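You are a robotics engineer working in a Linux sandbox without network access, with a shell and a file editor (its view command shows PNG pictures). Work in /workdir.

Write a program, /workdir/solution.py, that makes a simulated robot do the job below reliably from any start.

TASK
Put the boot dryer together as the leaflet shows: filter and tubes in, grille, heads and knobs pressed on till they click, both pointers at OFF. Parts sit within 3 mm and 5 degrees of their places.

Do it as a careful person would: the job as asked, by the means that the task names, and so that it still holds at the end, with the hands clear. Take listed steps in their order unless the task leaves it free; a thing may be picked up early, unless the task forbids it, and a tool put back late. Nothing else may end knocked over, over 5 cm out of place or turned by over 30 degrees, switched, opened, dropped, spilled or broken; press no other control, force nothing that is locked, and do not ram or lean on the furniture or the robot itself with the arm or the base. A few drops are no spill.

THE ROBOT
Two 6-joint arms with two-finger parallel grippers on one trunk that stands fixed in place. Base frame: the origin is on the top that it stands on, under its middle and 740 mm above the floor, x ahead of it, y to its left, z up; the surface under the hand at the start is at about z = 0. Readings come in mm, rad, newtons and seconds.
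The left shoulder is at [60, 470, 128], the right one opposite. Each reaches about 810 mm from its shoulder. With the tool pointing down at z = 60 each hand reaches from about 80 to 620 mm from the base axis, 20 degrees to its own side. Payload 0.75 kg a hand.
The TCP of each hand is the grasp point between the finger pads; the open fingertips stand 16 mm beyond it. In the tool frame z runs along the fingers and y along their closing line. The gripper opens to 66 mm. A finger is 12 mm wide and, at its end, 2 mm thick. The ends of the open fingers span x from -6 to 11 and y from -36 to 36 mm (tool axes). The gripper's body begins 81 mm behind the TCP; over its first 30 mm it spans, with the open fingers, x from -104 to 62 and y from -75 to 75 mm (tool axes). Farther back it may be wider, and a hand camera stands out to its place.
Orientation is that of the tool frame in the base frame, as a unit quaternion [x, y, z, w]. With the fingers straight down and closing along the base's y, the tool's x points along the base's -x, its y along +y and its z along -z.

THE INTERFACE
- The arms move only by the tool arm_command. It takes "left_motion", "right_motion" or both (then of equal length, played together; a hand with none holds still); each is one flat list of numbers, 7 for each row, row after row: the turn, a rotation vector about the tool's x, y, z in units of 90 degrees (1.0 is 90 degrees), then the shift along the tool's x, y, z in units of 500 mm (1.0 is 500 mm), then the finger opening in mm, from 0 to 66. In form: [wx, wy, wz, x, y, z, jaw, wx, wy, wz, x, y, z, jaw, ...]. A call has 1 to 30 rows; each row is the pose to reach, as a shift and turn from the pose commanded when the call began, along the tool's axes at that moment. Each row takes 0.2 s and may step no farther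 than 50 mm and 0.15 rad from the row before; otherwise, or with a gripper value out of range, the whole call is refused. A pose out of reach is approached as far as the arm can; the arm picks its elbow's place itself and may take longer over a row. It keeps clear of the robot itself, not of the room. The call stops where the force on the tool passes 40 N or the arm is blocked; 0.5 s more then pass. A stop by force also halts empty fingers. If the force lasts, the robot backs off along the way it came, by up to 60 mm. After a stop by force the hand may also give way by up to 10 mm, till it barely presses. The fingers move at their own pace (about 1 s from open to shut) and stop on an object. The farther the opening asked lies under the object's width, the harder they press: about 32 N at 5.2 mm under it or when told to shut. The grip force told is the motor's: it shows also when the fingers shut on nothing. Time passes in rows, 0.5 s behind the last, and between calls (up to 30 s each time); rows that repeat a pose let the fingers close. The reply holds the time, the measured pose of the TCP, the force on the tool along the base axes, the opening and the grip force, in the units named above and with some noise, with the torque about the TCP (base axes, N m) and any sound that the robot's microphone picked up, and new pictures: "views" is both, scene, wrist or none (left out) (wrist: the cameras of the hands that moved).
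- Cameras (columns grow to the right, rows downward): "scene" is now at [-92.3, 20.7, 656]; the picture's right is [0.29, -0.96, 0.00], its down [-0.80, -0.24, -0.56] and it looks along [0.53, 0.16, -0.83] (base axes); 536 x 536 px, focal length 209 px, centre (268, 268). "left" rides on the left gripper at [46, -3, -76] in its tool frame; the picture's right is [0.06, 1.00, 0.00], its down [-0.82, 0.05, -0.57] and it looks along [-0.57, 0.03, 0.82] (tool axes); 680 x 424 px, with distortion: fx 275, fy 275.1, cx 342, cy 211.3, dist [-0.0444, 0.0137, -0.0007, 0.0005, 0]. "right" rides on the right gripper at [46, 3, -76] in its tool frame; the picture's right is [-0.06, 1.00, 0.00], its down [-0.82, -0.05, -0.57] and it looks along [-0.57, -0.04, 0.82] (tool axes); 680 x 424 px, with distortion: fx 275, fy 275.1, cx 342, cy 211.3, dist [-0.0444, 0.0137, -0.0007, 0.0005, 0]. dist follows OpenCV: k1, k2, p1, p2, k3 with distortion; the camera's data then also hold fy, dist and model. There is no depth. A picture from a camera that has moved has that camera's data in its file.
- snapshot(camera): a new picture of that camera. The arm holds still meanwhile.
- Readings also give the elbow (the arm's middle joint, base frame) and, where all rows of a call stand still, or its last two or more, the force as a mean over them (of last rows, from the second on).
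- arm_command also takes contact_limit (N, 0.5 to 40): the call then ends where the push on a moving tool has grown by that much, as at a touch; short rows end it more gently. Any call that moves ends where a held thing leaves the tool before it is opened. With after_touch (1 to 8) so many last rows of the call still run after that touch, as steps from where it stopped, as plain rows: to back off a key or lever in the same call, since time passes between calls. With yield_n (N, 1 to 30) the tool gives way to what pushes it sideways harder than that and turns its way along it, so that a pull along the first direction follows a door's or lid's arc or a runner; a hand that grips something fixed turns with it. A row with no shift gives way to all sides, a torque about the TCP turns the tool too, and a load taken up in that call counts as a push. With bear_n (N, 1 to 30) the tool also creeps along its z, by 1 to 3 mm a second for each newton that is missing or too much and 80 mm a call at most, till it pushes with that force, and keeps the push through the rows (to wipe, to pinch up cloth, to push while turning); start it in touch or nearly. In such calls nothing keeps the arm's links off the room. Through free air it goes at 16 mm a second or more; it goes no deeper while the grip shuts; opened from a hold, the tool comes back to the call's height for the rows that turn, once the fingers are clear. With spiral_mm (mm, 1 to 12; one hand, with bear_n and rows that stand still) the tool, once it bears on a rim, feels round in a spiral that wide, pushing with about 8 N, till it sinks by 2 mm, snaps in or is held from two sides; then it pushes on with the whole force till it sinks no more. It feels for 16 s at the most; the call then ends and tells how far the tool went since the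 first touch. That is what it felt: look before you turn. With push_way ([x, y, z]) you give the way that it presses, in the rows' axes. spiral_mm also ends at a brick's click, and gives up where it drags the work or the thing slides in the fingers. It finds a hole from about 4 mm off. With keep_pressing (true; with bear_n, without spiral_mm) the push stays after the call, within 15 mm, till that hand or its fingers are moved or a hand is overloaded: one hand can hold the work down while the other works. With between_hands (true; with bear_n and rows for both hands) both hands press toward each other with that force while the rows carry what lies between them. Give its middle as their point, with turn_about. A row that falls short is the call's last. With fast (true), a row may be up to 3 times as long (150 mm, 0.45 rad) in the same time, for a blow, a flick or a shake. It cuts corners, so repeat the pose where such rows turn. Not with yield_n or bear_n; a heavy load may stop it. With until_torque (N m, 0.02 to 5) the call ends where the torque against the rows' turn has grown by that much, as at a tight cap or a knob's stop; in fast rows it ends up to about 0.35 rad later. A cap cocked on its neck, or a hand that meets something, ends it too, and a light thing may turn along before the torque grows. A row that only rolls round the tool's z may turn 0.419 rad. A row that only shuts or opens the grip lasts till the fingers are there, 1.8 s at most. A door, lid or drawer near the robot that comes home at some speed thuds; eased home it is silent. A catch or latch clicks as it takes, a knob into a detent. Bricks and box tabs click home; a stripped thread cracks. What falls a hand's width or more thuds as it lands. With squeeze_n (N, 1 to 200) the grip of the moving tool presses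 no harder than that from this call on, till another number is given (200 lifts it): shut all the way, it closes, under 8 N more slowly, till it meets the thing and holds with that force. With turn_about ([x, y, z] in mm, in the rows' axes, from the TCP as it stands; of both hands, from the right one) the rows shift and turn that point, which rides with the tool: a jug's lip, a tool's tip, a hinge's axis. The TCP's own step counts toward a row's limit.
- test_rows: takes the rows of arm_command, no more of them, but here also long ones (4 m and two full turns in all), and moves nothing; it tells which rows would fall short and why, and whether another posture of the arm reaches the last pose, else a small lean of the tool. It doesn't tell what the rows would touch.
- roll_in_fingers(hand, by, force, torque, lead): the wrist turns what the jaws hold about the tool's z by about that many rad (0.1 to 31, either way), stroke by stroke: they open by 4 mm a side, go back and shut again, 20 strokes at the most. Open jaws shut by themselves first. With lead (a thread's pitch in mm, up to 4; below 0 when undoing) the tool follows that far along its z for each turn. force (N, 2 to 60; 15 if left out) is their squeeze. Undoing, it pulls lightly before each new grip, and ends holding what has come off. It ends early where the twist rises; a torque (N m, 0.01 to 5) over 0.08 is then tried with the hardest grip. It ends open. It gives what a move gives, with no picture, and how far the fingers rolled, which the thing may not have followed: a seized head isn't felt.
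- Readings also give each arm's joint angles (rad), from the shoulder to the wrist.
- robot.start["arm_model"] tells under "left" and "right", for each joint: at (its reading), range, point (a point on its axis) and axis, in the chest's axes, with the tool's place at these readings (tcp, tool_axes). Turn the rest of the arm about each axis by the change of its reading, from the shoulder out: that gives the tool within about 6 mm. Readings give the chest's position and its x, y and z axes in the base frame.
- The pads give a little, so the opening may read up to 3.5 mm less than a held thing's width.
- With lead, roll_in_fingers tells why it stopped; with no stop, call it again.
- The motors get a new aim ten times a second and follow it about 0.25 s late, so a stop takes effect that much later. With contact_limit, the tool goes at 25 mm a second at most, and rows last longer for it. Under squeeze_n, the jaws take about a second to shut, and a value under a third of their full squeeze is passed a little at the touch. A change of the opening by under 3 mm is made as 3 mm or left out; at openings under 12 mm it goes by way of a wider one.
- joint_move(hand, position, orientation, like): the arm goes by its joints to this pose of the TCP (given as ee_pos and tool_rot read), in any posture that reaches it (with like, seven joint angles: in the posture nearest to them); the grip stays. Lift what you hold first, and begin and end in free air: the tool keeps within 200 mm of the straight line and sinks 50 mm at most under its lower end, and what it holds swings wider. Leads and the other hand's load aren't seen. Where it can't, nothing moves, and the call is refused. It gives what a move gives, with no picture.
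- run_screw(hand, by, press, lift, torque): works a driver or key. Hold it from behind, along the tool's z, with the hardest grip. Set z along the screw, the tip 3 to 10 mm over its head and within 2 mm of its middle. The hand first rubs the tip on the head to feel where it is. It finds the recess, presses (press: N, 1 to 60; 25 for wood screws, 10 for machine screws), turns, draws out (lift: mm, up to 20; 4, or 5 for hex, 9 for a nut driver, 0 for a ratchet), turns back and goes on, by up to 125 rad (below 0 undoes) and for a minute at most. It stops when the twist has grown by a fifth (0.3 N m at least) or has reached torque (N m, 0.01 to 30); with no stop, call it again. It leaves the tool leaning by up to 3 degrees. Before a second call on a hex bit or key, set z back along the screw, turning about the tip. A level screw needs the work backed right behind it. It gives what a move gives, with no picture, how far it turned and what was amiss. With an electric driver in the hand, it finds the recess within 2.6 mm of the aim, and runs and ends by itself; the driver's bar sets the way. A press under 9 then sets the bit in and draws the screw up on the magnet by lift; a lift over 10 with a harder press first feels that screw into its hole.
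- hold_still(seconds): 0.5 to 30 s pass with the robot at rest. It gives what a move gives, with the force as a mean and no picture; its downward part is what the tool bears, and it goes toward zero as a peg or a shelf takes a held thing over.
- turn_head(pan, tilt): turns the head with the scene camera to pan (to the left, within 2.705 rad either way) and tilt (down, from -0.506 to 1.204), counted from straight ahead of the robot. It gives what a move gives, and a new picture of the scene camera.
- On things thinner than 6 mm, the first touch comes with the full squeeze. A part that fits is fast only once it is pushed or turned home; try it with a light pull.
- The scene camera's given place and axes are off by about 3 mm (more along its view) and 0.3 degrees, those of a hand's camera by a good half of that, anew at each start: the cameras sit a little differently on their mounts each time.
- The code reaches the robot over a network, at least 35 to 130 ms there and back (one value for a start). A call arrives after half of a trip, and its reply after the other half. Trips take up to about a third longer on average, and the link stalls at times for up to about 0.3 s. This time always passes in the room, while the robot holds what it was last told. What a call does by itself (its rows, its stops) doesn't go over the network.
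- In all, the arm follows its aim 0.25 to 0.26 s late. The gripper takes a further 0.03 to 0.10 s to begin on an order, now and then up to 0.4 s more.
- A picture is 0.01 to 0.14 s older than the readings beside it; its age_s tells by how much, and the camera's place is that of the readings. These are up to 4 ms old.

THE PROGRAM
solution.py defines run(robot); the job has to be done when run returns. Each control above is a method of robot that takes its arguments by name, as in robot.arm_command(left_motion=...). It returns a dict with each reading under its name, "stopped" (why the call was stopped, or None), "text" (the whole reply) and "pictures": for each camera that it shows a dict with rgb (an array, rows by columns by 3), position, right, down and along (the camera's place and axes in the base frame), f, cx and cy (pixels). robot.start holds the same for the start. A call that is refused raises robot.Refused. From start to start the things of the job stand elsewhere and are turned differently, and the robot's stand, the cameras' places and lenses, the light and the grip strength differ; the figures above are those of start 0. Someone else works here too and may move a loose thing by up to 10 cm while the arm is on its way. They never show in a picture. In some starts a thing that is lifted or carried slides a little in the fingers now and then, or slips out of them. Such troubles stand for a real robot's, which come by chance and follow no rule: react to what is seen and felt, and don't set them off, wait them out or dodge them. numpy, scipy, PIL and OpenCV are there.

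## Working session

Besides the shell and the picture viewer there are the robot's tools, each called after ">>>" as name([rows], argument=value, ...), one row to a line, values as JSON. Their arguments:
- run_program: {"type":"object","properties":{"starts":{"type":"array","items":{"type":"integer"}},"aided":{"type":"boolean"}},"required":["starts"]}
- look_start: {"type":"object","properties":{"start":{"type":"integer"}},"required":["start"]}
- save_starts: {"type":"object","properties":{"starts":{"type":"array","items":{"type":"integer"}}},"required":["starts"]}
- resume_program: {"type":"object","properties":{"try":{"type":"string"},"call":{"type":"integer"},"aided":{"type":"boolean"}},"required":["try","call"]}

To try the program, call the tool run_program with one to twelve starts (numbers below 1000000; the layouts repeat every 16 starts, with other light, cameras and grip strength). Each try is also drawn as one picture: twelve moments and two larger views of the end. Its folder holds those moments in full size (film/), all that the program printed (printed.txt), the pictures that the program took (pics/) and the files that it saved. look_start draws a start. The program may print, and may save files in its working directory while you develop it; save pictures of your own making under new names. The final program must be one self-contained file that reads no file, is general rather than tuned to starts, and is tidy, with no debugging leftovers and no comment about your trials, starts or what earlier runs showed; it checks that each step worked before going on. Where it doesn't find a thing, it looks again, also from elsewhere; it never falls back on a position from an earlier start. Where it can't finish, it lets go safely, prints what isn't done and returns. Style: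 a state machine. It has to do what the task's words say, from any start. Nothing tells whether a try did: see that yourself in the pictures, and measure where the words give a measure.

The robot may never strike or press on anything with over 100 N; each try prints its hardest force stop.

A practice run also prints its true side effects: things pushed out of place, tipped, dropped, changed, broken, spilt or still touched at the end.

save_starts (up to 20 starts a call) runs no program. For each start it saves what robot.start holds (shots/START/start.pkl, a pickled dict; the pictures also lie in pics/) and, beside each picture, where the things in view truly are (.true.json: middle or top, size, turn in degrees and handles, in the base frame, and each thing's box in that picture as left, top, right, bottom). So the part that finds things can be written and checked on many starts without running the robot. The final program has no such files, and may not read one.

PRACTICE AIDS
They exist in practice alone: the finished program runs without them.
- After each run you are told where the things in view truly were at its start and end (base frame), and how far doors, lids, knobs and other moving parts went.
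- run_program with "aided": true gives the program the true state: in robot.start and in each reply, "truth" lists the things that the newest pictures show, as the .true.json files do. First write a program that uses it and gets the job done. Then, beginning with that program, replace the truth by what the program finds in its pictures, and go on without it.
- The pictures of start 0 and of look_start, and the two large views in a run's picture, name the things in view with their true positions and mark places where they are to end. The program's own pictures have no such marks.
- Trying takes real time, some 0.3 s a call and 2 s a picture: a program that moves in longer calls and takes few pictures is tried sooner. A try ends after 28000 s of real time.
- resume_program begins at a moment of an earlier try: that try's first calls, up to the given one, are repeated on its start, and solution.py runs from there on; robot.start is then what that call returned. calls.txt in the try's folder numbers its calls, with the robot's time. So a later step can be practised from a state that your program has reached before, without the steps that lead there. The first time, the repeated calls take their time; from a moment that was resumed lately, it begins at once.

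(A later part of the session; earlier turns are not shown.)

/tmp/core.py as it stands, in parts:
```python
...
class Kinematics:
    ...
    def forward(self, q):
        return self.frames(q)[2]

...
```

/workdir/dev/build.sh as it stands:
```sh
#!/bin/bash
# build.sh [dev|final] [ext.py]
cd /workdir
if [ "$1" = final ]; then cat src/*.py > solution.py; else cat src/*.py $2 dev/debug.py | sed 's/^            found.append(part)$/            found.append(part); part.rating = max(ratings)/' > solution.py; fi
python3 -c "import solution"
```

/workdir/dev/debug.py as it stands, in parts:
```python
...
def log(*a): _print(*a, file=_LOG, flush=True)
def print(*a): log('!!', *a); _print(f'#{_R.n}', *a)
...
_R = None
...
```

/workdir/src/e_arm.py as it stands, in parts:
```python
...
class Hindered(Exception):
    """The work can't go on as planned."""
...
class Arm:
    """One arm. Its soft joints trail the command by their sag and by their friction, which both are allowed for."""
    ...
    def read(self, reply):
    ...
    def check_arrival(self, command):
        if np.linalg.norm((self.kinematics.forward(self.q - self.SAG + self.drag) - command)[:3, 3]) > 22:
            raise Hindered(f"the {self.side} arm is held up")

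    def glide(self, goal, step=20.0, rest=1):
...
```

View /tmp/m.png

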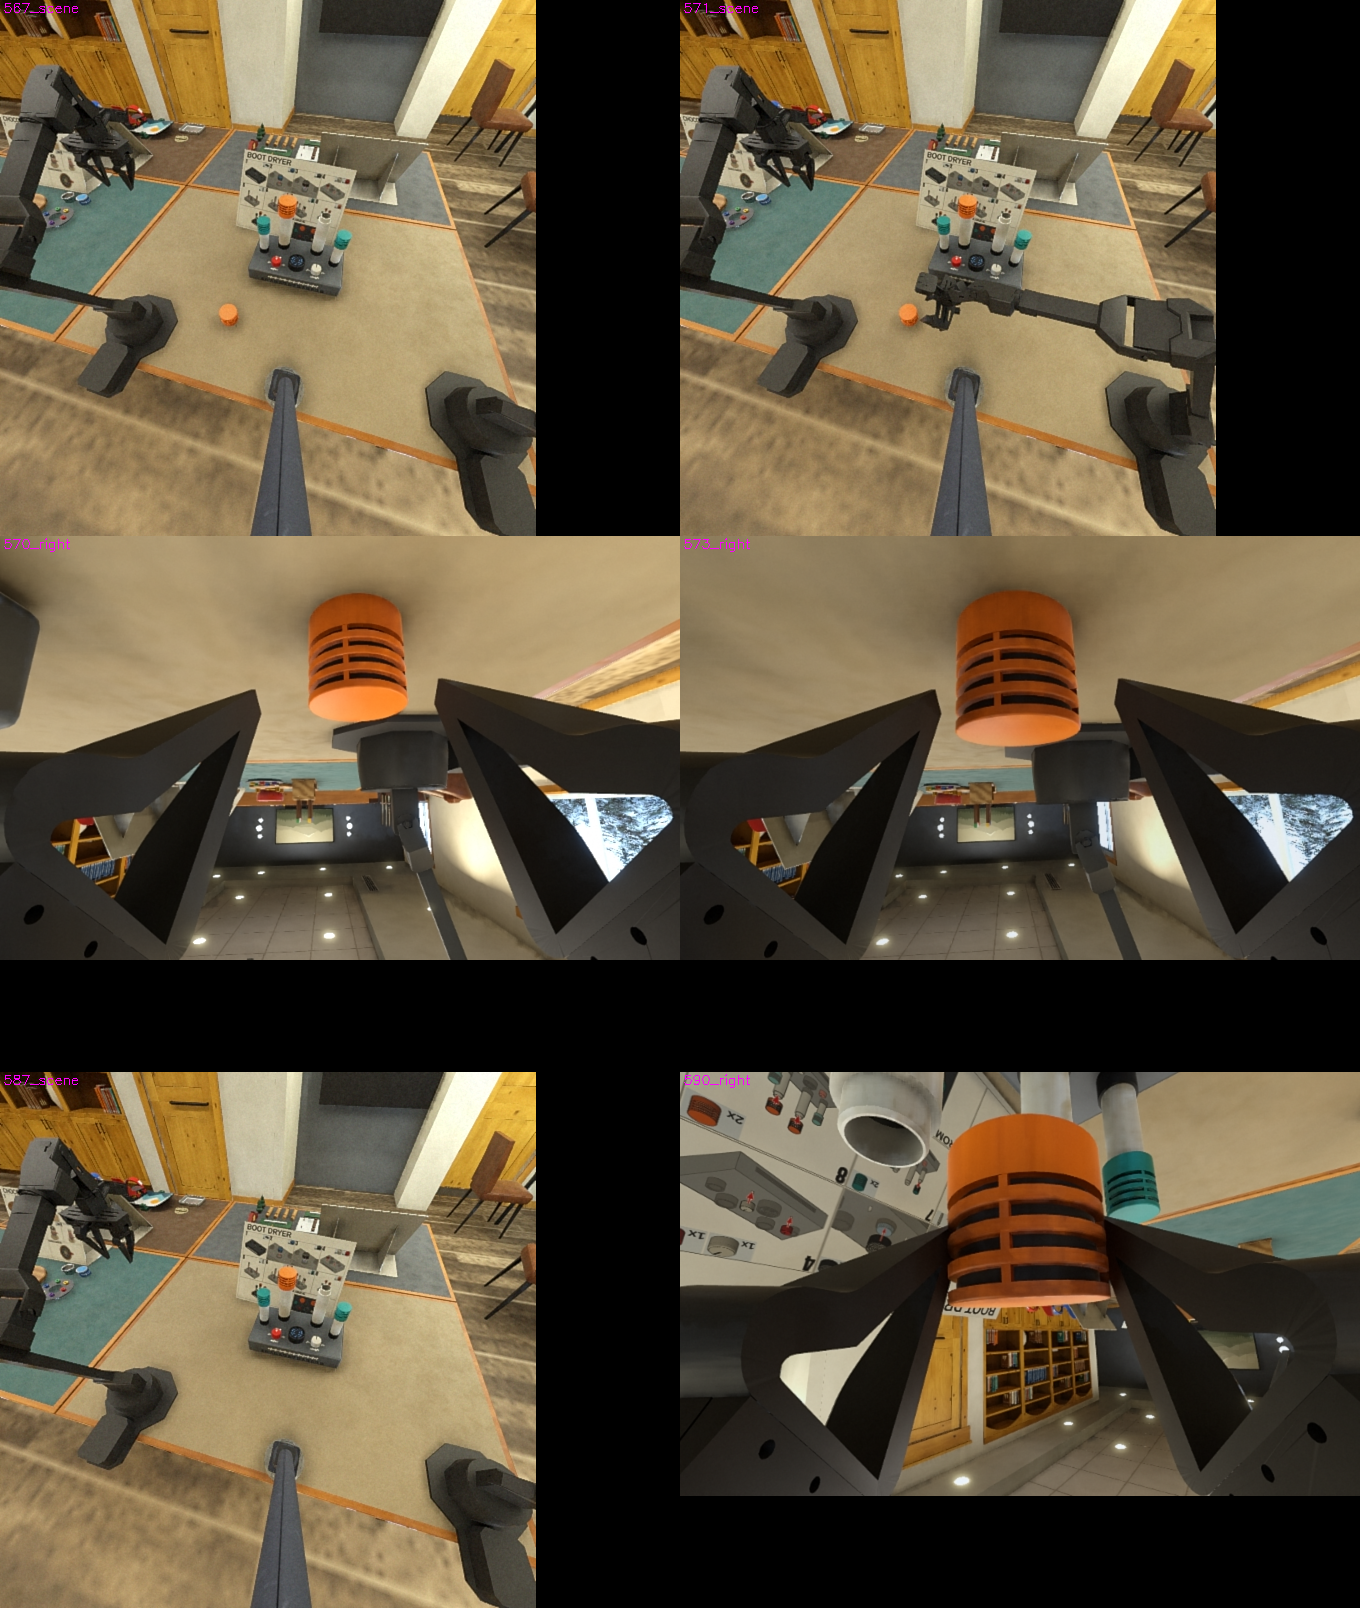

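```bash
cd /workdir && cat > solution.py <<'E'
def run(robot):
    print(robot.start["text"][:1800])
    print([ (j["at"], j["range"]) for j in robot.start.get("arm_model", {}).get("right", {}).get("joints", [])])
E
```

```text
(no output)
```

>>> resume_program(try="034_start115", call=536)

```text
start 115: the program ran to its end; ended at 760 s after 0 calls; force stops 0; side effects: dry boot head0 is still touched; picture: runs/035_start115/film.png
truly, at the start (base frame, mm): dryer base middle [409.0, 42.0, 44.0], turned -90.0 degrees; air filter middle [273.0, 184.0, 11.0], turned 108.0 degrees; boot tube middle [197.0, 471.0, 83.0], turned -168.0 degrees; boot tube middle [403.0, 245.0, 83.0], turned -102.0 degrees; glove tube middle [293.0, 434.0, 55.0], turned 82.0 degrees; glove tube middle [366.0, 322.0, 55.0], turned -41.0 degrees; filter grille middle [257.0, 58.0, 14.0], turned 30.0 degrees; heat knob middle [254.0, -43.0, 11.0], turned -75.0 degrees; timer knob middle [202.0, -159.0, 11.0], turned -122.0 degrees; boot head middle [155.0, 211.0, 25.0], turned -72.0 degrees; boot head middle [254.0, 303.0, 25.0], turned -47.0 degrees; glove head middle [172.0, -240.0, 23.0], turned -52.0 degrees; glove head middle [160.0, 13.0, 23.0], turned -77.0 degrees; leaflet middle [641.0, 123.0, 133.0], turned -96.0 degrees
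truly, at the end (base frame, mm): dryer base middle [409.0, 42.0, 44.0], turned -90.0 degrees; boot tube middle [454.0, -17.0, 149.0], turned -6.0 degrees; boot tube middle [453.0, 103.0, 149.0], turned -108.0 degrees; glove tube middle [413.0, 167.0, 121.0], turned 47.0 degrees; glove tube middle [415.0, -82.0, 121.0], turned 38.0 degrees; filter grille middle [373.0, 42.0, 80.0], turned 25.0 degrees; heat knob middle [362.0, 110.0, 77.0], turned -88.0 degrees; timer knob middle [363.0, -26.0, 77.0], turned -89.0 degrees; boot head middle [153.0, 211.0, 56.0], turned -72.0 degrees; boot head middle [453.0, 103.0, 240.0], turned -163.0 degrees; glove head middle [415.0, -82.0, 183.0], turned 52.0 degrees; glove head middle [413.0, 167.0, 184.0], turned -47.0 degrees
clock: 760.0
left_ee_pos: [295.6, 517.6, 350.6]
left_tool_rot: [0.006, 1.0, 0.004, -0.005]
left_contact_force: [1.6, -0.1, 0.5]
left_moment: [-0.06, -0.04, 0.05]
left_finger_gap: 65.9
left_gripper_force: 0.1
left_joint angles: [-0.19, -0.305, 0.0, 1.47, -0.01, 1.986, -0.208]
left_elbow: [27.0, 464.1, 432.0]
right_ee_pos: [151.4, 206.2, 65.2]
right_tool_rot: [0.717, -0.601, -0.257, -0.243]
right_contact_force: [-0.1, 1.2, -2.8]
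right_moment: [0.06, 0.03, -0.02]
right_finger_gap: 51.8
right_gripper_force: 32.8
right_joint angles: [1.377, 0.841, 0.0, 0.96, 0.333, 0.67, -0.562]
right_elbow: [110.9, -212.0, 284.1]
right joints allow a turn about the tool's z of: [3.491, -2.443]
chest position: [-0.0, 0.1, 127.9]
chest axes: [[1.0, 0.0, 0.0], [0.0, 1.0, 0.0], [0.0, 0.0, 1.0]]
head pan, tilt: [0.26, 0.935]
[]
```

```bash
cd /workdir && cp /tmp/final_v1.py solution.py && sed -n 1,153p src/a_geometry.py | sed -n 75,153p
```

```text
def heading(pose):
    return math.atan2(pose[1, 0], pose[0, 0])


def lean(pose):
    return math.acos(min(1.0, max(-1.0, pose[2, 2])))


def grid(*axes):
    return np.stack(np.meshgrid(*axes, indexing="ij"), -1).reshape(-1, len(axes)).astype(float)


def spread(*sigmas):
    return np.diag(np.square(sigmas))


def carried_over(covariance, frame):
    """The covariance of a twist, given in a frame, as it reads in the frame's parent."""
    adjoint = np.kron(np.eye(2), frame[:3, :3])
    adjoint[:3, 3:] = np.cross(frame[:3, 3], frame[:3, :3].T).T
    return adjoint @ covariance @ adjoint.T


# ---------------------------------------------------------------- arm kinematics

class Kinematics:
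    """One six-joint arm. Every method also takes stacks of joint vectors or poses."""

    LOW = np.array([-2.9, -1.65, 0.48, -2.3, 0.3, -2.85])
    HIGH = np.array([2.9, 1.13, 2.8, 2.3, 2.1, 2.85])

    def __init__(self, model, chest):
        points = np.array(model["point"]) + chest
        self.shoulder = points[1]
        self.sense = float(np.sign(model["axis"][0][2]))
        upper = points[3] - points[1]
        self.upper = np.linalg.norm(upper)
        self.fore = np.linalg.norm(points[5] - points[3])
        self.hand = np.linalg.norm(np.array(model["tcp"]) + chest - points[5])
        waist = self.sense * model["at"][0]
        self.crank = math.atan2(upper @ (math.cos(waist), math.sin(waist), 0), upper[2]) - model["at"][1]

    def frames(self, q):
        """The frames at the elbow, the wrist and the tool."""
        q = np.asarray(q)
        elbow = (shift(*self.shoulder) @ spin(2, self.sense * q[..., 0]) @ spin(1, q[..., 1] + self.crank)
                 @ shift(z=self.upper) @ spin(1, q[..., 2] - self.crank))
        wrist = elbow @ shift(z=self.fore) @ spin(2, self.sense * q[..., 3]) @ spin(1, q[..., 4])
        return elbow, wrist, wrist @ shift(z=self.hand) @ spin(2, self.sense * q[..., 5])

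    def forward(self, q):
        return self.frames(q)[2]

    def solve(self, pose):
        """The joint angles for a tool pose; out of reach, the elbow comes out straight."""
        reach = pose[..., :3, 3] - self.hand * pose[..., :3, 2] - self.shoulder
        cosine = ((reach ** 2).sum(-1) - self.upper ** 2 - self.fore ** 2) / (2 * self.upper * self.fore)
        bend = np.arccos(np.clip(cosine, -1, 1))
        waist = np.arctan2(reach[..., 1], reach[..., 0])
        pitch = (np.arctan2(np.hypot(reach[..., 0], reach[..., 1]), reach[..., 2])
                 - np.arctan2(self.fore * np.sin(bend), self.upper + self.fore * np.cos(bend)))
        rest = spin(1, -pitch - bend) @ spin(2, -waist) @ pose
        return np.stack([self.sense * waist, pitch - self.crank, bend + self.crank,
                         self.sense * np.arctan2(rest[..., 1, 2], rest[..., 0, 2]),
                         np.arccos(np.clip(rest[..., 2, 2], -1, 1)),
                         self.sense * np.arctan2(rest[..., 2, 1], -rest[..., 2, 0])], -1)

    def margin(self, q):
        return np.minimum(q - self.LOW, self.HIGH - q).min(-1)

    def gravity(self, q):
        """The relative load of the arm's weight on the shoulder, the elbow and the first two wrist joints."""
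        elbow, wrist, tool = self.frames(q)
        hand = np.cross(tool[:3, 2], -UP)
        at_elbow = np.cross(wrist[:3, 3] - elbow[:3, 3], -UP) @ elbow[:3, 1] / self.fore
        at_shoulder = np.hypot(*(wrist[:2, 3] - self.shoulder[:2])) / 400
        return np.array([at_shoulder, at_elbow, self.sense * hand @ elbow[:3, 2], hand @ wrist[:3, 1]])
```

```bash
cd /workdir && cp -r src /tmp/src_final_v1 && cat dev/rel.py | head -30; cat dev/sub.py; python3 - <<'E'
p='src/e_arm.py'
s=open(p).read()
old='''        if np.linalg.norm((self.kinematics.forward(self.q - self.SAG + self.drag) - command)[:3, 3]) > 22:
            raise Hindered(f"the {self.side} arm is held up")
'''
new='''        """The farther the arm reaches, the farther it may trail its command in free air."""
        reach = np.linalg.norm(command[:3, 3] - self.kinematics.shoulder)
        behind = np.linalg.norm((self.kinematics.forward(self.q - self.SAG + self.drag) - command)[:3, 3])
        if behind > max(22, 0.046 * reach):
            raise Hindered(f"the {self.side} arm is held up")
'''
assert old in s
open(p,'w').write(s.replace(old,new))
E
cat > dev/arr.py <<'E'

_check_arrival = Arm.check_arrival
def _logged_arrival(s, command):
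    behind = (s.kinematics.forward(s.q - s.SAG + s.drag) - command)[:3, 3]
    log(f'   ARR #{_R.n} {s.side} reach {np.linalg.norm(command[:3, 3] - s.kinematics.shoulder):.0f} behind {np.linalg.norm(behind):.1f}', behind, 'F', s.force)
    return _check_arrival(s, command)
Arm.check_arrival = _logged_arrival
E
dev/build.sh dev dev/arr.py && echo built
```

```text
# ================= release log (development) =================
_count, _verify, _let_go, _ease, _rrng, _stat = {}, Job.verify, Job.let_go, Arm.ease_grip, np.random.default_rng(5), []
def _own(j):
    c = apply(j.part.pose, (0, 0, j.part.kind.height / 2)); T = [o for o in _R.truth if o['name'] == j.part.kind.name]
    return min(T, key=lambda o: np.linalg.norm(o['centre'] - c)) if T else dict(tilt=-1, centre=[0, 0, 0])
def _all(): return [(o['name'], np.array(o['centre']), o['tilt']) for o in _R.truth if 'tube' in o['name'] or 'dryer' in o['name'] or 'head' in o['name']]
def ease_grip(self): self.t0 = _own(_J)['tilt']; _ease(self)
Arm.ease_grip = ease_grip
def let_go(self):
    if self.aside is not None or not (self.part.kind.bore or self.step.below): return _let_go(self)
    pre, me = _all(), _own(self); est = lean(inverse(self.bench.goal(self.step)) @ self.part.pose) / DEG
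    self.open_up(self.arm.pose, 55); mid = _all(); _let_go(self); post = _all()
    worst = max(min(np.abs(c - d).sum() + abs(t - u) * (np.abs(c - me['centre']).sum() > 0) for n2, d, u in pre if n2 == n) - 6 * (n == self.part.kind.name or 'tube' in n and bool(self.step.below)) * (np.hypot(*(c - me['centre'])[:2]) < 15) for L in (mid, post) for n, c, t in L if any(p[0] == n for p in pre))
    log(f"   #{_R.n} REL {self.part.kind.name} before {getattr(self.arm, 't0', -1) } tilt {me['tilt']} est {est:.1f} z {me['centre'][2]} after {_own(self)['tilt']} worst {worst:.0f}" + ' BAD' * int(worst > 2))
Job.let_go = let_go
def sub(f, a, b, n=1):
    f = f if '/' in f else [p for p in __import__('glob').glob('/workdir/src/*.py') if p.split('/')[-1].startswith(f)][0]
    s = open(f).read(); assert s.count(a) >= 1, (f, a); assert n == 0 or s.count(a) == 1, ('many', f, a); open(f, 'w').write(s.replace(a, b))
built
```

>>> run_program(starts=[124,125,126,127,128,129,130,131,132,133,134,135])

```text
start 124: the program crashed; ended at 885 s after 604 calls; force stops 4, the hardest at 62 N; side effects: none; picture: runs/036_start124/film.png
truly, at the start (base frame, mm): dryer base middle [403.0, 96.0, 44.0], turned -95.0 degrees; air filter middle [240.0, 314.0, 11.0], turned -125.0 degrees; boot tube middle [353.0, 488.0, 83.0], turned 89.0 degrees; boot tube middle [363.0, 372.0, 83.0], turned 179.0 degrees; glove tube middle [249.0, 434.0, 55.0], turned 59.0 degrees; glove tube middle [395.0, 303.0, 55.0], turned -60.0 degrees; filter grille middle [221.0, 23.0, 14.0], turned -174.0 degrees; heat knob middle [254.0, -57.0, 11.0], turned -79.0 degrees; timer knob middle [201.0, -166.0, 11.0], turned -8.0 degrees; boot head middle [159.0, 192.0, 25.0], turned -106.0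 degrees; boot head middle [165.0, 367.0, 25.0], turned 157.0 degrees; glove head middle [291.0, -165.0, 23.0], turned -143.0 degrees; glove head middle [118.0, -1.0, 23.0], turned 138.0 degrees
truly, at the end (base frame, mm): dryer base middle [403.0, 96.0, 44.0], turned -95.0 degrees; air filter middle [367.0, 99.0, 77.0], turned 116.0 degrees; boot tube middle [240.0, 93.0, 23.0], turned -163.0 degrees; boot tube middle [453.0, 152.0, 149.0], turned 144.0 degrees; glove tube middle [419.0, 219.0, 121.0], turned -61.0 degrees; glove tube middle [398.0, -27.0, 121.0], turned 43.0 degrees; filter grille middle [367.0, 99.0, 80.0], turned -148.0 degrees; heat knob middle [363.0, 168.0, 77.0], turned -95.0 degrees; timer knob middle [351.0, 32.0, 77.0], turned -94.0 degrees; boot head middle [453.0, 152.0, 240.0], turned -33.0 degrees; boot head middle [268.0, 5.0, 27.0], turned -163.0 degrees; glove head middle [398.0, -27.0, 183.0], turned -106.0 degrees; leaflet middle [626.0, 99.0, 133.0], turned -91.0 degrees
#579 align: the left arm is held up
#584 put_aside: the left arm was stopped: stopped in row 25 (left hand): the force on the tool passed its limit at 44 N (the readings are from after the stop); the commanded pose is now the measured one
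#589 put_aside: the left arm was stopped: stopped in row 27 (left hand): the force on the tool passed its limit at 44 N (the readings are from after the stop); the commanded pose is now the measured one
#594 put_aside: the left arm was stopped: stopped in row 27 (left hand): the force on the tool passed its limit at 41 N (the readings are from after the stop); the commanded pose is now the measured one
#599 put_aside: the left arm was stopped: stopped in row 27 (left hand): the force on the tool passed its limit at 62 N (the readings are from after the stop); the commanded pose is now the measured one
calls 604 cpu 62
Traceback (most recent call last):
  File "solution.py", line 2228, in run
    try: _J = Job(_R); _J.run()
                       ~~~~~~^^
  File "solution.py", line 1551, in run
    state = state()
  File "solution.py", line 2209, in g
    r = f(self, *a, **k)
  File "solution.py", line 2209, in g
    r = f(self, *a, **k)
  File "solution.py", line 2056, in verify
    part.pose = bench.goal(step) @ spin(2, heading(inverse(bench.goal(step)) @ part.pose))
                ~~~~~~~~~~^^^^^^
  File "solution.py", line 1419, in goal
    return self.host(step).pose @ step.seat
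           ^^^^^^^^^^^^^^^^^^^^
AttributeError: 'NoneType' object has no attribute 'pose'

start 125: the program ran to its end; ended at 888 s after 653 calls; force stops 0; side effects: none; picture: runs/036_start125/film.png
truly, at the start (base frame, mm): dryer base middle [431.0, 14.0, 44.0], turned -89.0 degrees; air filter middle [199.0, 273.0, 11.0], turned -50.0 degrees; boot tube middle [429.0, 462.0, 83.0], turned -173.0 degrees; boot tube middle [422.0, 335.0, 83.0], turned -27.0 degrees; glove tube middle [291.0, 298.0, 55.0], turned -25.0 degrees; glove tube middle [455.0, 231.0, 55.0], turned -130.0 degrees; filter grille middle [181.0, 90.0, 14.0], turned -15.0 degrees; heat knob middle [216.0, -137.0, 11.0], turned 64.0 degrees; timer knob middle [285.0, -102.0, 11.0], turned -114.0 degrees; boot head middle [283.0, 102.0, 25.0], turned 77.0 degrees; boot head middle [221.0, 374.0, 25.0], turned -83.0 degrees; glove head middle [227.0, -246.0, 23.0], turned -126.0 degrees; glove head middle [285.0, -19.0, 23.0], turned -126.0 degrees; leaflet middle [664.0, -4.0, 133.0], turned -90.0 degrees
truly, at the end (base frame, mm): dryer base middle [431.0, 14.0, 44.0], turned -89.0 degrees; boot tube middle [475.0, 75.0, 149.0], turned 151.0 degrees; boot tube middle [478.0, -44.0, 149.0], turned 62.0 degrees; glove tube middle [439.0, -109.0, 121.0], turned -154.0 degrees; glove tube middle [434.0, 138.0, 121.0], turned 112.0 degrees; filter grille middle [395.0, 14.0, 80.0], turned -45.0 degrees; heat knob middle [384.0, 81.0, 77.0], turned -91.0 degrees; timer knob middle [387.0, -55.0, 77.0], turned -89.0 degrees; boot head middle [478.0, -44.0, 240.0], turned 72.0 degrees; boot head middle [475.0, 75.0, 240.0], turned 152.0 degrees; glove head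 middle [439.0, -109.0, 183.0], turned -95.0 degrees; glove head middle [433.0, 139.0, 184.0], turned -142.0 degrees
#653 The boot dryer is put together.
calls 653 cpu 64

start 126: the program ran to its end; ended at 794 s after 584 calls; force stops 0; side effects: none; picture: runs/036_start126/film.png
truly, at the start (base frame, mm): dryer base middle [400.0, 113.0, 44.0], turned -91.0 degrees; air filter middle [146.0, 269.0, 11.0], turned -97.0 degrees; boot tube middle [339.0, 413.0, 83.0], turned 56.0 degrees; boot tube middle [449.0, 338.0, 83.0], turned 1.0 degrees; glove tube middle [271.0, 383.0, 55.0], turned 73.0 degrees; glove tube middle [227.0, 198.0, 55.0], turned 58.0 degrees; filter grille middle [256.0, 80.0, 14.0], turned 88.0 degrees; heat knob middle [98.0, -40.0, 11.0], turned 77.0 degrees; timer knob middle [165.0, -117.0, 11.0], turned -167.0 degrees; boot head middle [78.0, 184.0, 25.0], turned -8.0 degrees; boot head middle [35.0, 273.0, 25.0], turned -93.0 degrees; glove head middle [214.0, -53.0, 23.0], turned 14.0 degrees; glove head middle [124.0, 84.0, 23.0], turned -157.0 degrees
truly, at the end (base frame, mm): dryer base middle [400.0, 113.0, 44.0], turned -91.0 degrees; boot tube middle [444.0, 52.0, 149.0], turned 37.0 degrees; boot tube middle [446.0, 172.0, 149.0], turned -5.0 degrees; glove tube middle [408.0, 237.0, 121.0], turned 0.0 degrees; glove tube middle [403.0, -11.0, 121.0], turned 69.0 degrees; filter grille middle [364.0, 114.0, 80.0], turned 46.0 degrees; heat knob middle [355.0, 182.0, 77.0], turned -92.0 degrees; timer knob middle [353.0, 46.0, 77.0], turned -89.0 degrees; boot head middle [444.0, 52.0, 240.0], turned 129.0 degrees; boot head middle [446.0, 172.0, 240.0], turned 80.0 degrees; glove head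 middle [408.0, 237.0, 183.0], turned 53.0 degrees; glove head middle [403.0, -11.0, 183.0], turned 149.0 degrees
#584 The boot dryer is put together.
calls 584 cpu 58

start 127: the program ran to its end; ended at 1043 s after 675 calls; force stops 0; side effects: none; picture: runs/036_start127/film.png
truly, at the start (base frame, mm): dryer base middle [412.0, 18.0, 44.0], turned -90.0 degrees; air filter middle [317.0, 239.0, 11.0], turned -54.0 degrees; boot tube middle [469.0, 414.0, 83.0], turned -72.0 degrees; boot tube middle [470.0, 285.0, 83.0], turned 84.0 degrees; glove tube middle [310.0, 327.0, 55.0], turned 49.0 degrees; glove tube middle [408.0, 250.0, 55.0], turned -84.0 degrees; filter grille middle [261.0, 33.0, 14.0], turned -78.0 degrees; heat knob middle [122.0, 28.0, 11.0], turned 43.0 degrees; timer knob middle [187.0, -72.0, 11.0], turned 17.0 degrees; boot head middle [201.0, 144.0, 25.0], turned -74.0 degrees; boot head middle [73.0, 276.0, 25.0], turned -114.0 degrees; glove head middle [79.0, -169.0, 23.0], turned 164.0 degrees; glove head middle [263.0, -63.0, 23.0], turned -139.0 degrees; leaflet middle [652.0, 142.0, 133.0], turned -87.0 degrees
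truly, at the end (base frame, mm): dryer base middle [412.0, 18.0, 44.0], turned -90.0 degrees; boot tube middle [457.0, -43.0, 149.0], turned 6.0 degrees; boot tube middle [457.0, 77.0, 149.0], turned 65.0 degrees; glove tube middle [416.0, -107.0, 121.0], turned -88.0 degrees; glove tube middle [417.0, 141.0, 121.0], turned -121.0 degrees; filter grille middle [376.0, 18.0, 80.0], turned -85.0 degrees; heat knob middle [366.0, 86.0, 77.0], turned -89.0 degrees; timer knob middle [366.0, -50.0, 77.0], turned -90.0 degrees; boot head middle [457.0, -43.0, 240.0], turned -129.0 degrees; boot head middle [457.0, 77.0, 241.0], turned 35.0 degrees; glove head middle [416.0, -107.0, 183.0], turned 121.0 degrees; glove head middle [417.0, 141.0, 183.0], turned -145.0 degrees
#73 inspect: the filter grille isn't where it was
#675 The boot dryer is put together.
calls 675 cpu 83

start 128: the program ran to its end; ended at 864 s after 612 calls; force stops 0; side effects: none; picture: runs/036_start128/film.png
truly, at the start (base frame, mm): dryer base middle [438.0, 13.0, 44.0], turned -92.0 degrees; air filter middle [209.0, 228.0, 11.0], turned 125.0 degrees; boot tube middle [352.0, 393.0, 83.0], turned 51.0 degrees; boot tube middle [412.0, 269.0, 83.0], turned 98.0 degrees; glove tube middle [326.0, 319.0, 55.0], turned -92.0 degrees; glove tube middle [293.0, 238.0, 55.0], turned -90.0 degrees; filter grille middle [257.0, -7.0, 14.0], turned -120.0 degrees; heat knob middle [304.0, -85.0, 11.0], turned 12.0 degrees; timer knob middle [272.0, -186.0, 11.0], turned -135.0 degrees; boot head middle [211.0, 138.0, 25.0], turned -123.0 degrees; boot head middle [271.0, 396.0, 25.0], turned 120.0 degrees; glove head middle [86.0, -184.0, 23.0], turned 52.0 degrees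; glove head middle [125.0, -52.0, 23.0], turned 101.0 degrees; leaflet middle [655.0, 50.0, 133.0], turned -92.0 degrees
truly, at the end (base frame, mm): dryer base middle [438.0, 13.0, 44.0], turned -92.0 degrees; boot tube middle [485.0, 71.0, 149.0], turned 13.0 degrees; boot tube middle [480.0, -49.0, 149.0], turned -175.0 degrees; glove tube middle [448.0, 136.0, 121.0], turned -167.0 degrees; glove tube middle [438.0, -111.0, 121.0], turned 147.0 degrees; filter grille middle [402.0, 14.0, 80.0], turned -104.0 degrees; heat knob middle [395.0, 83.0, 77.0], turned -94.0 degrees; timer knob middle [389.0, -53.0, 77.0], turned -92.0 degrees; boot head middle [480.0, -48.0, 240.0], turned -129.0 degrees; boot head middle [485.0, 71.0, 240.0], turned -163.0 degrees; glove head middle [438.0, -111.0, 183.0], turned -28.0 degrees; glove head middle [449.0, 136.0, 184.0], turned 143.0 degrees
#612 The boot dryer is put together.
calls 612 cpu 61

start 129: the program ran to its end; ended at 811 s after 556 calls; force stops 0; side effects: none; picture: runs/036_start129/film.png
truly, at the start (base frame, mm): dryer base middle [260.0, 55.0, 44.0], turned -135.0 degrees; air filter middle [266.0, 369.0, 11.0], turned -117.0 degrees; boot tube middle [366.0, 536.0, 83.0], turned 61.0 degrees; boot tube middle [461.0, 244.0, 83.0], turned 43.0 degrees; glove tube middle [417.0, 341.0, 55.0], turned 66.0 degrees; glove tube middle [365.0, 308.0, 55.0], turned -159.0 degrees; filter grille middle [114.0, 152.0, 14.0], turned -44.0 degrees; heat knob middle [-31.0, 212.0, 11.0], turned -61.0 degrees; timer knob middle [-78.0, 147.0, 11.0], turned -2.0 degrees; boot head middle [185.0, 308.0, 25.0], turned -52.0 degrees; boot head middle [246.0, 496.0, 25.0], turned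 -4.0 degrees; glove head middle [-59.0, -147.0, 23.0], turned 107.0 degrees; glove head middle [51.0, 252.0, 23.0], turned 26.0 degrees; leaflet middle [531.0, -461.0, 133.0], turned 45.0 degrees
truly, at the end (base frame, mm): dryer base middle [260.0, 55.0, 44.0], turned -135.0 degrees; air filter middle [236.0, 80.0, 77.0], turned 120.0 degrees; boot tube middle [335.0, 66.0, 149.0], turned 1.0 degrees; boot tube middle [250.0, -19.0, 149.0], turned -8.0 degrees; glove tube middle [176.0, -36.0, 121.0], turned 16.0 degrees; glove tube middle [352.0, 139.0, 121.0], turned 140.0 degrees; filter grille middle [235.0, 81.0, 80.0], turned -23.0 degrees; heat knob middle [276.0, 136.0, 77.0], turned -137.0 degrees; timer knob middle [180.0, 40.0, 77.0], turned -135.0 degrees; boot head middle [335.0, 66.0, 240.0], turned -176.0 degrees; boot head middle [250.0, -19.0, 240.0], turned 149.0 degrees; glove head middle [177.0, -36.0, 184.0], turned 44.0 degrees; glove head middle [352.0, 139.0, 183.0], turned 155.0 degrees; leaflet middle [531.0, -461.0, 133.0], turned 45.0 degrees
#556 The boot dryer is put together.
calls 556 cpu 60

start 130: the program ran to its end; ended at 920 s after 617 calls; force stops 0; side effects: none; picture: runs/036_start130/film.png
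truly, at the start (base frame, mm): dryer base middle [441.0, 57.0, 44.0], turned -86.0 degrees; air filter middle [182.0, 279.0, 11.0], turned 13.0 degrees; boot tube middle [374.0, 430.0, 83.0], turned -67.0 degrees; boot tube middle [498.0, 292.0, 83.0], turned -99.0 degrees; glove tube middle [363.0, 337.0, 55.0], turned -31.0 degrees; glove tube middle [412.0, 275.0, 55.0], turned -64.0 degrees; filter grille middle [123.0, 61.0, 14.0], turned 107.0 degrees; heat knob middle [287.0, -127.0, 11.0], turned 146.0 degrees; timer knob middle [143.0, -41.0, 11.0], turned 176.0 degrees; boot head middle [287.0, 102.0, 25.0], turned -26.0 degrees; boot head middle [249.0, 402.0, 25.0], turned 57.0 degrees; glove head middle [261.0, -199.0, 23.0], turned 70.0 degrees; glove head middle [246.0, 25.0, 23.0], turned 88.0 degrees; leaflet middle [670.0, 43.0, 133.0], turned -89.0 degrees
truly, at the end (base frame, mm): dryer base middle [441.0, 57.0, 44.0], turned -86.0 degrees; boot tube middle [481.0, 120.0, 149.0], turned -95.0 degrees; boot tube middle [489.0, 1.0, 149.0], turned -19.0 degrees; glove tube middle [454.0, -66.0, 121.0], turned -150.0 degrees; glove tube middle [437.0, 181.0, 121.0], turned -70.0 degrees; filter grille middle [405.0, 55.0, 80.0], turned -170.0 degrees; heat knob middle [390.0, 122.0, 77.0], turned -87.0 degrees; timer knob middle [400.0, -14.0, 77.0], turned -87.0 degrees; boot head middle [490.0, 1.0, 240.0], turned -4.0 degrees; boot head middle [481.0, 120.0, 240.0], turned -65.0 degrees; glove head middle [454.0, -66.0, 183.0], turned -171.0 degrees; glove head middle [437.0, 181.0, 183.0], turned 147.0 degrees
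#74 take: the filter grille isn't where it was
#617 The boot dryer is put together.
calls 617 cpu 81

start 131: the program ran to its end; ended at 786 s after 570 calls; force stops 0; side effects: none; picture: runs/036_start131/film.png
truly, at the start (base frame, mm): dryer base middle [409.0, 42.0, 44.0], turned -90.0 degrees; air filter middle [273.0, 184.0, 11.0], turned 108.0 degrees; boot tube middle [197.0, 471.0, 83.0], turned -168.0 degrees; boot tube middle [403.0, 245.0, 83.0], turned -102.0 degrees; glove tube middle [293.0, 434.0, 55.0], turned 82.0 degrees; glove tube middle [366.0, 322.0, 55.0], turned -41.0 degrees; filter grille middle [257.0, 58.0, 14.0], turned 30.0 degrees; heat knob middle [254.0, -43.0, 11.0], turned -75.0 degrees; timer knob middle [202.0, -159.0, 11.0], turned -122.0 degrees; boot head middle [155.0, 211.0, 25.0], turned -72.0 degrees; boot head middle [254.0, 303.0, 25.0], turned -47.0 degrees; glove head middle [172.0, -240.0, 23.0], turned -52.0 degrees; glove head middle [160.0, 13.0, 23.0], turned -77.0 degrees; leaflet middle [641.0, 123.0, 133.0], turned -96.0 degrees
truly, at the end (base frame, mm): dryer base middle [409.0, 42.0, 44.0], turned -90.0 degrees; boot tube middle [454.0, -17.0, 149.0], turned -6.0 degrees; boot tube middle [453.0, 103.0, 149.0], turned -107.0 degrees; glove tube middle [413.0, 167.0, 121.0], turned 45.0 degrees; glove tube middle [415.0, -82.0, 121.0], turned 41.0 degrees; filter grille middle [373.0, 42.0, 80.0], turned 25.0 degrees; heat knob middle [362.0, 110.0, 77.0], turned -88.0 degrees; timer knob middle [363.0, -26.0, 77.0], turned -90.0 degrees; boot head middle [454.0, -17.0, 240.0], turned -115.0 degrees; boot head middle [453.0, 103.0, 240.0], turned -160.0 degrees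; glove head middle [415.0, -82.0, 183.0], turned 54.0 degrees; glove head middle [413.0, 166.0, 184.0], turned -47.0 degrees
#570 The boot dryer is put together.
calls 570 cpu 60

start 132: the program ran to its end; ended at 870 s after 623 calls; force stops 0; side effects: none; picture: runs/036_start132/film.png
truly, at the start (base frame, mm): dryer base middle [432.0, 11.0, 44.0], turned -84.0 degrees; air filter middle [133.0, 246.0, 11.0], turned 25.0 degrees; boot tube middle [294.0, 461.0, 83.0], turned 109.0 degrees; boot tube middle [522.0, 313.0, 83.0], turned 80.0 degrees; glove tube middle [364.0, 336.0, 55.0], turned 16.0 degrees; glove tube middle [287.0, 258.0, 55.0], turned -5.0 degrees; filter grille middle [180.0, 57.0, 14.0], turned -147.0 degrees; heat knob middle [230.0, -156.0, 11.0], turned -29.0 degrees; timer knob middle [230.0, -260.0, 11.0], turned 176.0 degrees; boot head middle [279.0, 168.0, 25.0], turned -91.0 degrees; boot head middle [217.0, 318.0, 25.0], turned 156.0 degrees; glove head middle [49.0, -157.0, 23.0], turned -119.0 degrees; glove head middle [227.0, -31.0, 23.0], turned 169.0 degrees; leaflet middle [658.0, -47.0, 133.0], turned -89.0 degrees
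truly, at the end (base frame, mm): dryer base middle [432.0, 11.0, 44.0], turned -84.0 degrees; air filter middle [396.0, 7.0, 77.0], turned 121.0 degrees; boot tube middle [482.0, -45.0, 149.0], turned 167.0 degrees; boot tube middle [471.0, 75.0, 149.0], turned 53.0 degrees; glove tube middle [449.0, -112.0, 121.0], turned 75.0 degrees; glove tube middle [425.0, 135.0, 121.0], turned 6.0 degrees; filter grille middle [396.0, 7.0, 80.0], turned -158.0 degrees; heat knob middle [379.0, 74.0, 77.0], turned -86.0 degrees; timer knob middle [393.0, -62.0, 77.0], turned -85.0 degrees; boot head middle [482.0, -45.0, 240.0], turned -93.0 degrees; boot head middle [471.0, 75.0, 240.0], turned 49.0 degrees; glove head middle [449.0, -112.0, 183.0], turned 73.0 degrees; glove head middle [425.0, 135.0, 183.0], turned -167.0 degrees
#623 The boot dryer is put together.
calls 623 cpu 62

start 133: the program ran to its end; ended at 896 s after 649 calls; force stops 0; side effects: none; picture: runs/036_start133/film.png
truly, at the start (base frame, mm): dryer base middle [407.0, 2.0, 44.0], turned 92.0 degrees; air filter middle [194.0, 235.0, 11.0], turned -54.0 degrees; boot tube middle [217.0, 364.0, 83.0], turned 97.0 degrees; boot tube middle [406.0, 273.0, 83.0], turned 121.0 degrees; glove tube middle [259.0, 282.0, 55.0], turned 87.0 degrees; glove tube middle [223.0, 150.0, 55.0], turned 145.0 degrees; filter grille middle [241.0, 43.0, 14.0], turned 14.0 degrees; heat knob middle [167.0, -105.0, 11.0], turned -76.0 degrees; timer knob middle [234.0, -127.0, 11.0], turned -162.0 degrees; boot head middle [144.0, -26.0, 25.0], turned -56.0 degrees; boot head middle [101.0, 256.0, 25.0], turned -42.0 degrees; glove head middle [116.0, -216.0, 23.0], turned 177.0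 degrees; glove head middle [235.0, -66.0, 23.0], turned 10.0 degrees; leaflet middle [622.0, -57.0, 133.0], turned -88.0 degrees
truly, at the end (base frame, mm): dryer base middle [407.0, 2.0, 44.0], turned 92.0 degrees; boot tube middle [360.0, 60.0, 149.0], turned 71.0 degrees; boot tube middle [365.0, -60.0, 149.0], turned 83.0 degrees; glove tube middle [398.0, 126.0, 121.0], turned -94.0 degrees; glove tube middle [407.0, -122.0, 121.0], turned 121.0 degrees; filter grille middle [443.0, 3.0, 80.0], turned -1.0 degrees; heat knob middle [456.0, -64.0, 77.0], turned 91.0 degrees; timer knob middle [451.0, 72.0, 77.0], turned 92.0 degrees; boot head middle [365.0, -59.0, 240.0], turned -95.0 degrees; boot head middle [360.0, 60.0, 240.0], turned 111.0 degrees; glove head middle [407.0, -122.0, 183.0], turned -177.0 degrees; glove head middle [398.0, 126.0, 183.0], turned -43.0 degrees
#649 The boot dryer is put together.
calls 649 cpu 71

start 134: the program ran to its end; ended at 955 s after 633 calls; force stops 0; side effects: none; picture: runs/036_start134/film.png
truly, at the start (base frame, mm): dryer base middle [431.0, 46.0, 44.0], turned -90.0 degrees; air filter middle [236.0, 188.0, 11.0], turned -54.0 degrees; boot tube middle [315.0, 479.0, 83.0], turned -80.0 degrees; boot tube middle [380.0, 303.0, 83.0], turned -79.0 degrees; glove tube middle [268.0, 329.0, 55.0], turned 137.0 degrees; glove tube middle [166.0, 188.0, 55.0], turned 46.0 degrees; filter grille middle [254.0, 37.0, 14.0], turned -111.0 degrees; heat knob middle [121.0, 26.0, 11.0], turned 163.0 degrees; timer knob middle [163.0, -108.0, 11.0], turned 40.0 degrees; boot head middle [129.0, 108.0, 25.0], turned -120.0 degrees; boot head middle [157.0, 315.0, 25.0], turned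 -49.0 degrees; glove head middle [262.0, -178.0, 23.0], turned -118.0 degrees; glove head middle [276.0, -93.0, 23.0], turned -62.0 degrees; leaflet middle [641.0, 70.0, 133.0], turned -89.0 degrees
truly, at the end (base frame, mm): dryer base middle [431.0, 46.0, 44.0], turned -90.0 degrees; boot tube middle [475.0, -15.0, 149.0], turned 170.0 degrees; boot tube middle [476.0, 106.0, 149.0], turned -99.0 degrees; glove tube middle [436.0, 170.0, 121.0], turned 139.0 degrees; glove tube middle [435.0, -78.0, 121.0], turned 19.0 degrees; filter grille middle [395.0, 46.0, 80.0], turned -106.0 degrees; heat knob middle [385.0, 114.0, 77.0], turned -91.0 degrees; timer knob middle [384.0, -22.0, 77.0], turned -92.0 degrees; boot head middle [475.0, -14.0, 240.0], turned 138.0 degrees; boot head middle [476.0, 105.0, 241.0], turned 88.0 degrees; glove head middle [435.0, -78.0, 183.0], turned -172.0 degrees; glove head middle [436.0, 169.0, 183.0], turned -55.0 degrees
#633 The boot dryer is put together.
calls 633 cpu 73

start 135: the program ran to its end; ended at 904 s after 600 calls; force stops 0; side effects: none; picture: runs/036_start135/film.png
truly, at the start (base frame, mm): dryer base middle [253.0, 66.0, 44.0], turned -128.0 degrees; air filter middle [294.0, 334.0, 11.0], turned 39.0 degrees; boot tube middle [543.0, 462.0, 83.0], turned 177.0 degrees; boot tube middle [422.0, 223.0, 83.0], turned -154.0 degrees; glove tube middle [357.0, 264.0, 55.0], turned 74.0 degrees; glove tube middle [363.0, 371.0, 55.0], turned 85.0 degrees; filter grille middle [130.0, 242.0, 14.0], turned -138.0 degrees; heat knob middle [32.0, 93.0, 11.0], turned -176.0 degrees; timer knob middle [-25.0, 202.0, 11.0], turned 143.0 degrees; boot head middle [189.0, 297.0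, 25.0], turned -124.0 degrees; boot head middle [350.0, 492.0, 25.0], turned -144.0 degrees; glove head middle [-95.0, 146.0, 23.0], turned -128.0 degrees; glove head middle [52.0, 182.0, 23.0], turned -133.0 degrees; leaflet middle [531.0, -461.0, 133.0], turned 45.0 degrees
truly, at the end (base frame, mm): dryer base middle [253.0, 66.0, 44.0], turned -128.0 degrees; air filter middle [224.0, 88.0, 77.0], turned -30.0 degrees; boot tube middle [252.0, -9.0, 149.0], turned 109.0 degrees; boot tube middle [325.0, 86.0, 149.0], turned -179.0 degrees; glove tube middle [181.0, -35.0, 121.0], turned 25.0 degrees; glove tube middle [332.0, 161.0, 121.0], turned 58.0 degrees; filter grille middle [224.0, 88.0, 80.0], turned 155.0 degrees; heat knob middle [258.0, 148.0, 77.0], turned -126.0 degrees; timer knob middle [175.0, 41.0, 77.0], turned -128.0 degrees; boot head middle [252.0, -9.0, 240.0], turned 179.0 degrees; boot head middle [325.0, 86.0, 240.0], turned 161.0 degrees; glove head middle [181.0, -35.0, 183.0], turned -76.0 degrees; glove head middle [333.0, 161.0, 184.0], turned -81.0 degrees; leaflet middle [531.0, -461.0, 133.0], turned 45.0 degrees
#521 approach: the boot head isn't where it was
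#600 The boot dryer is put together.
calls 600 cpu 69
```

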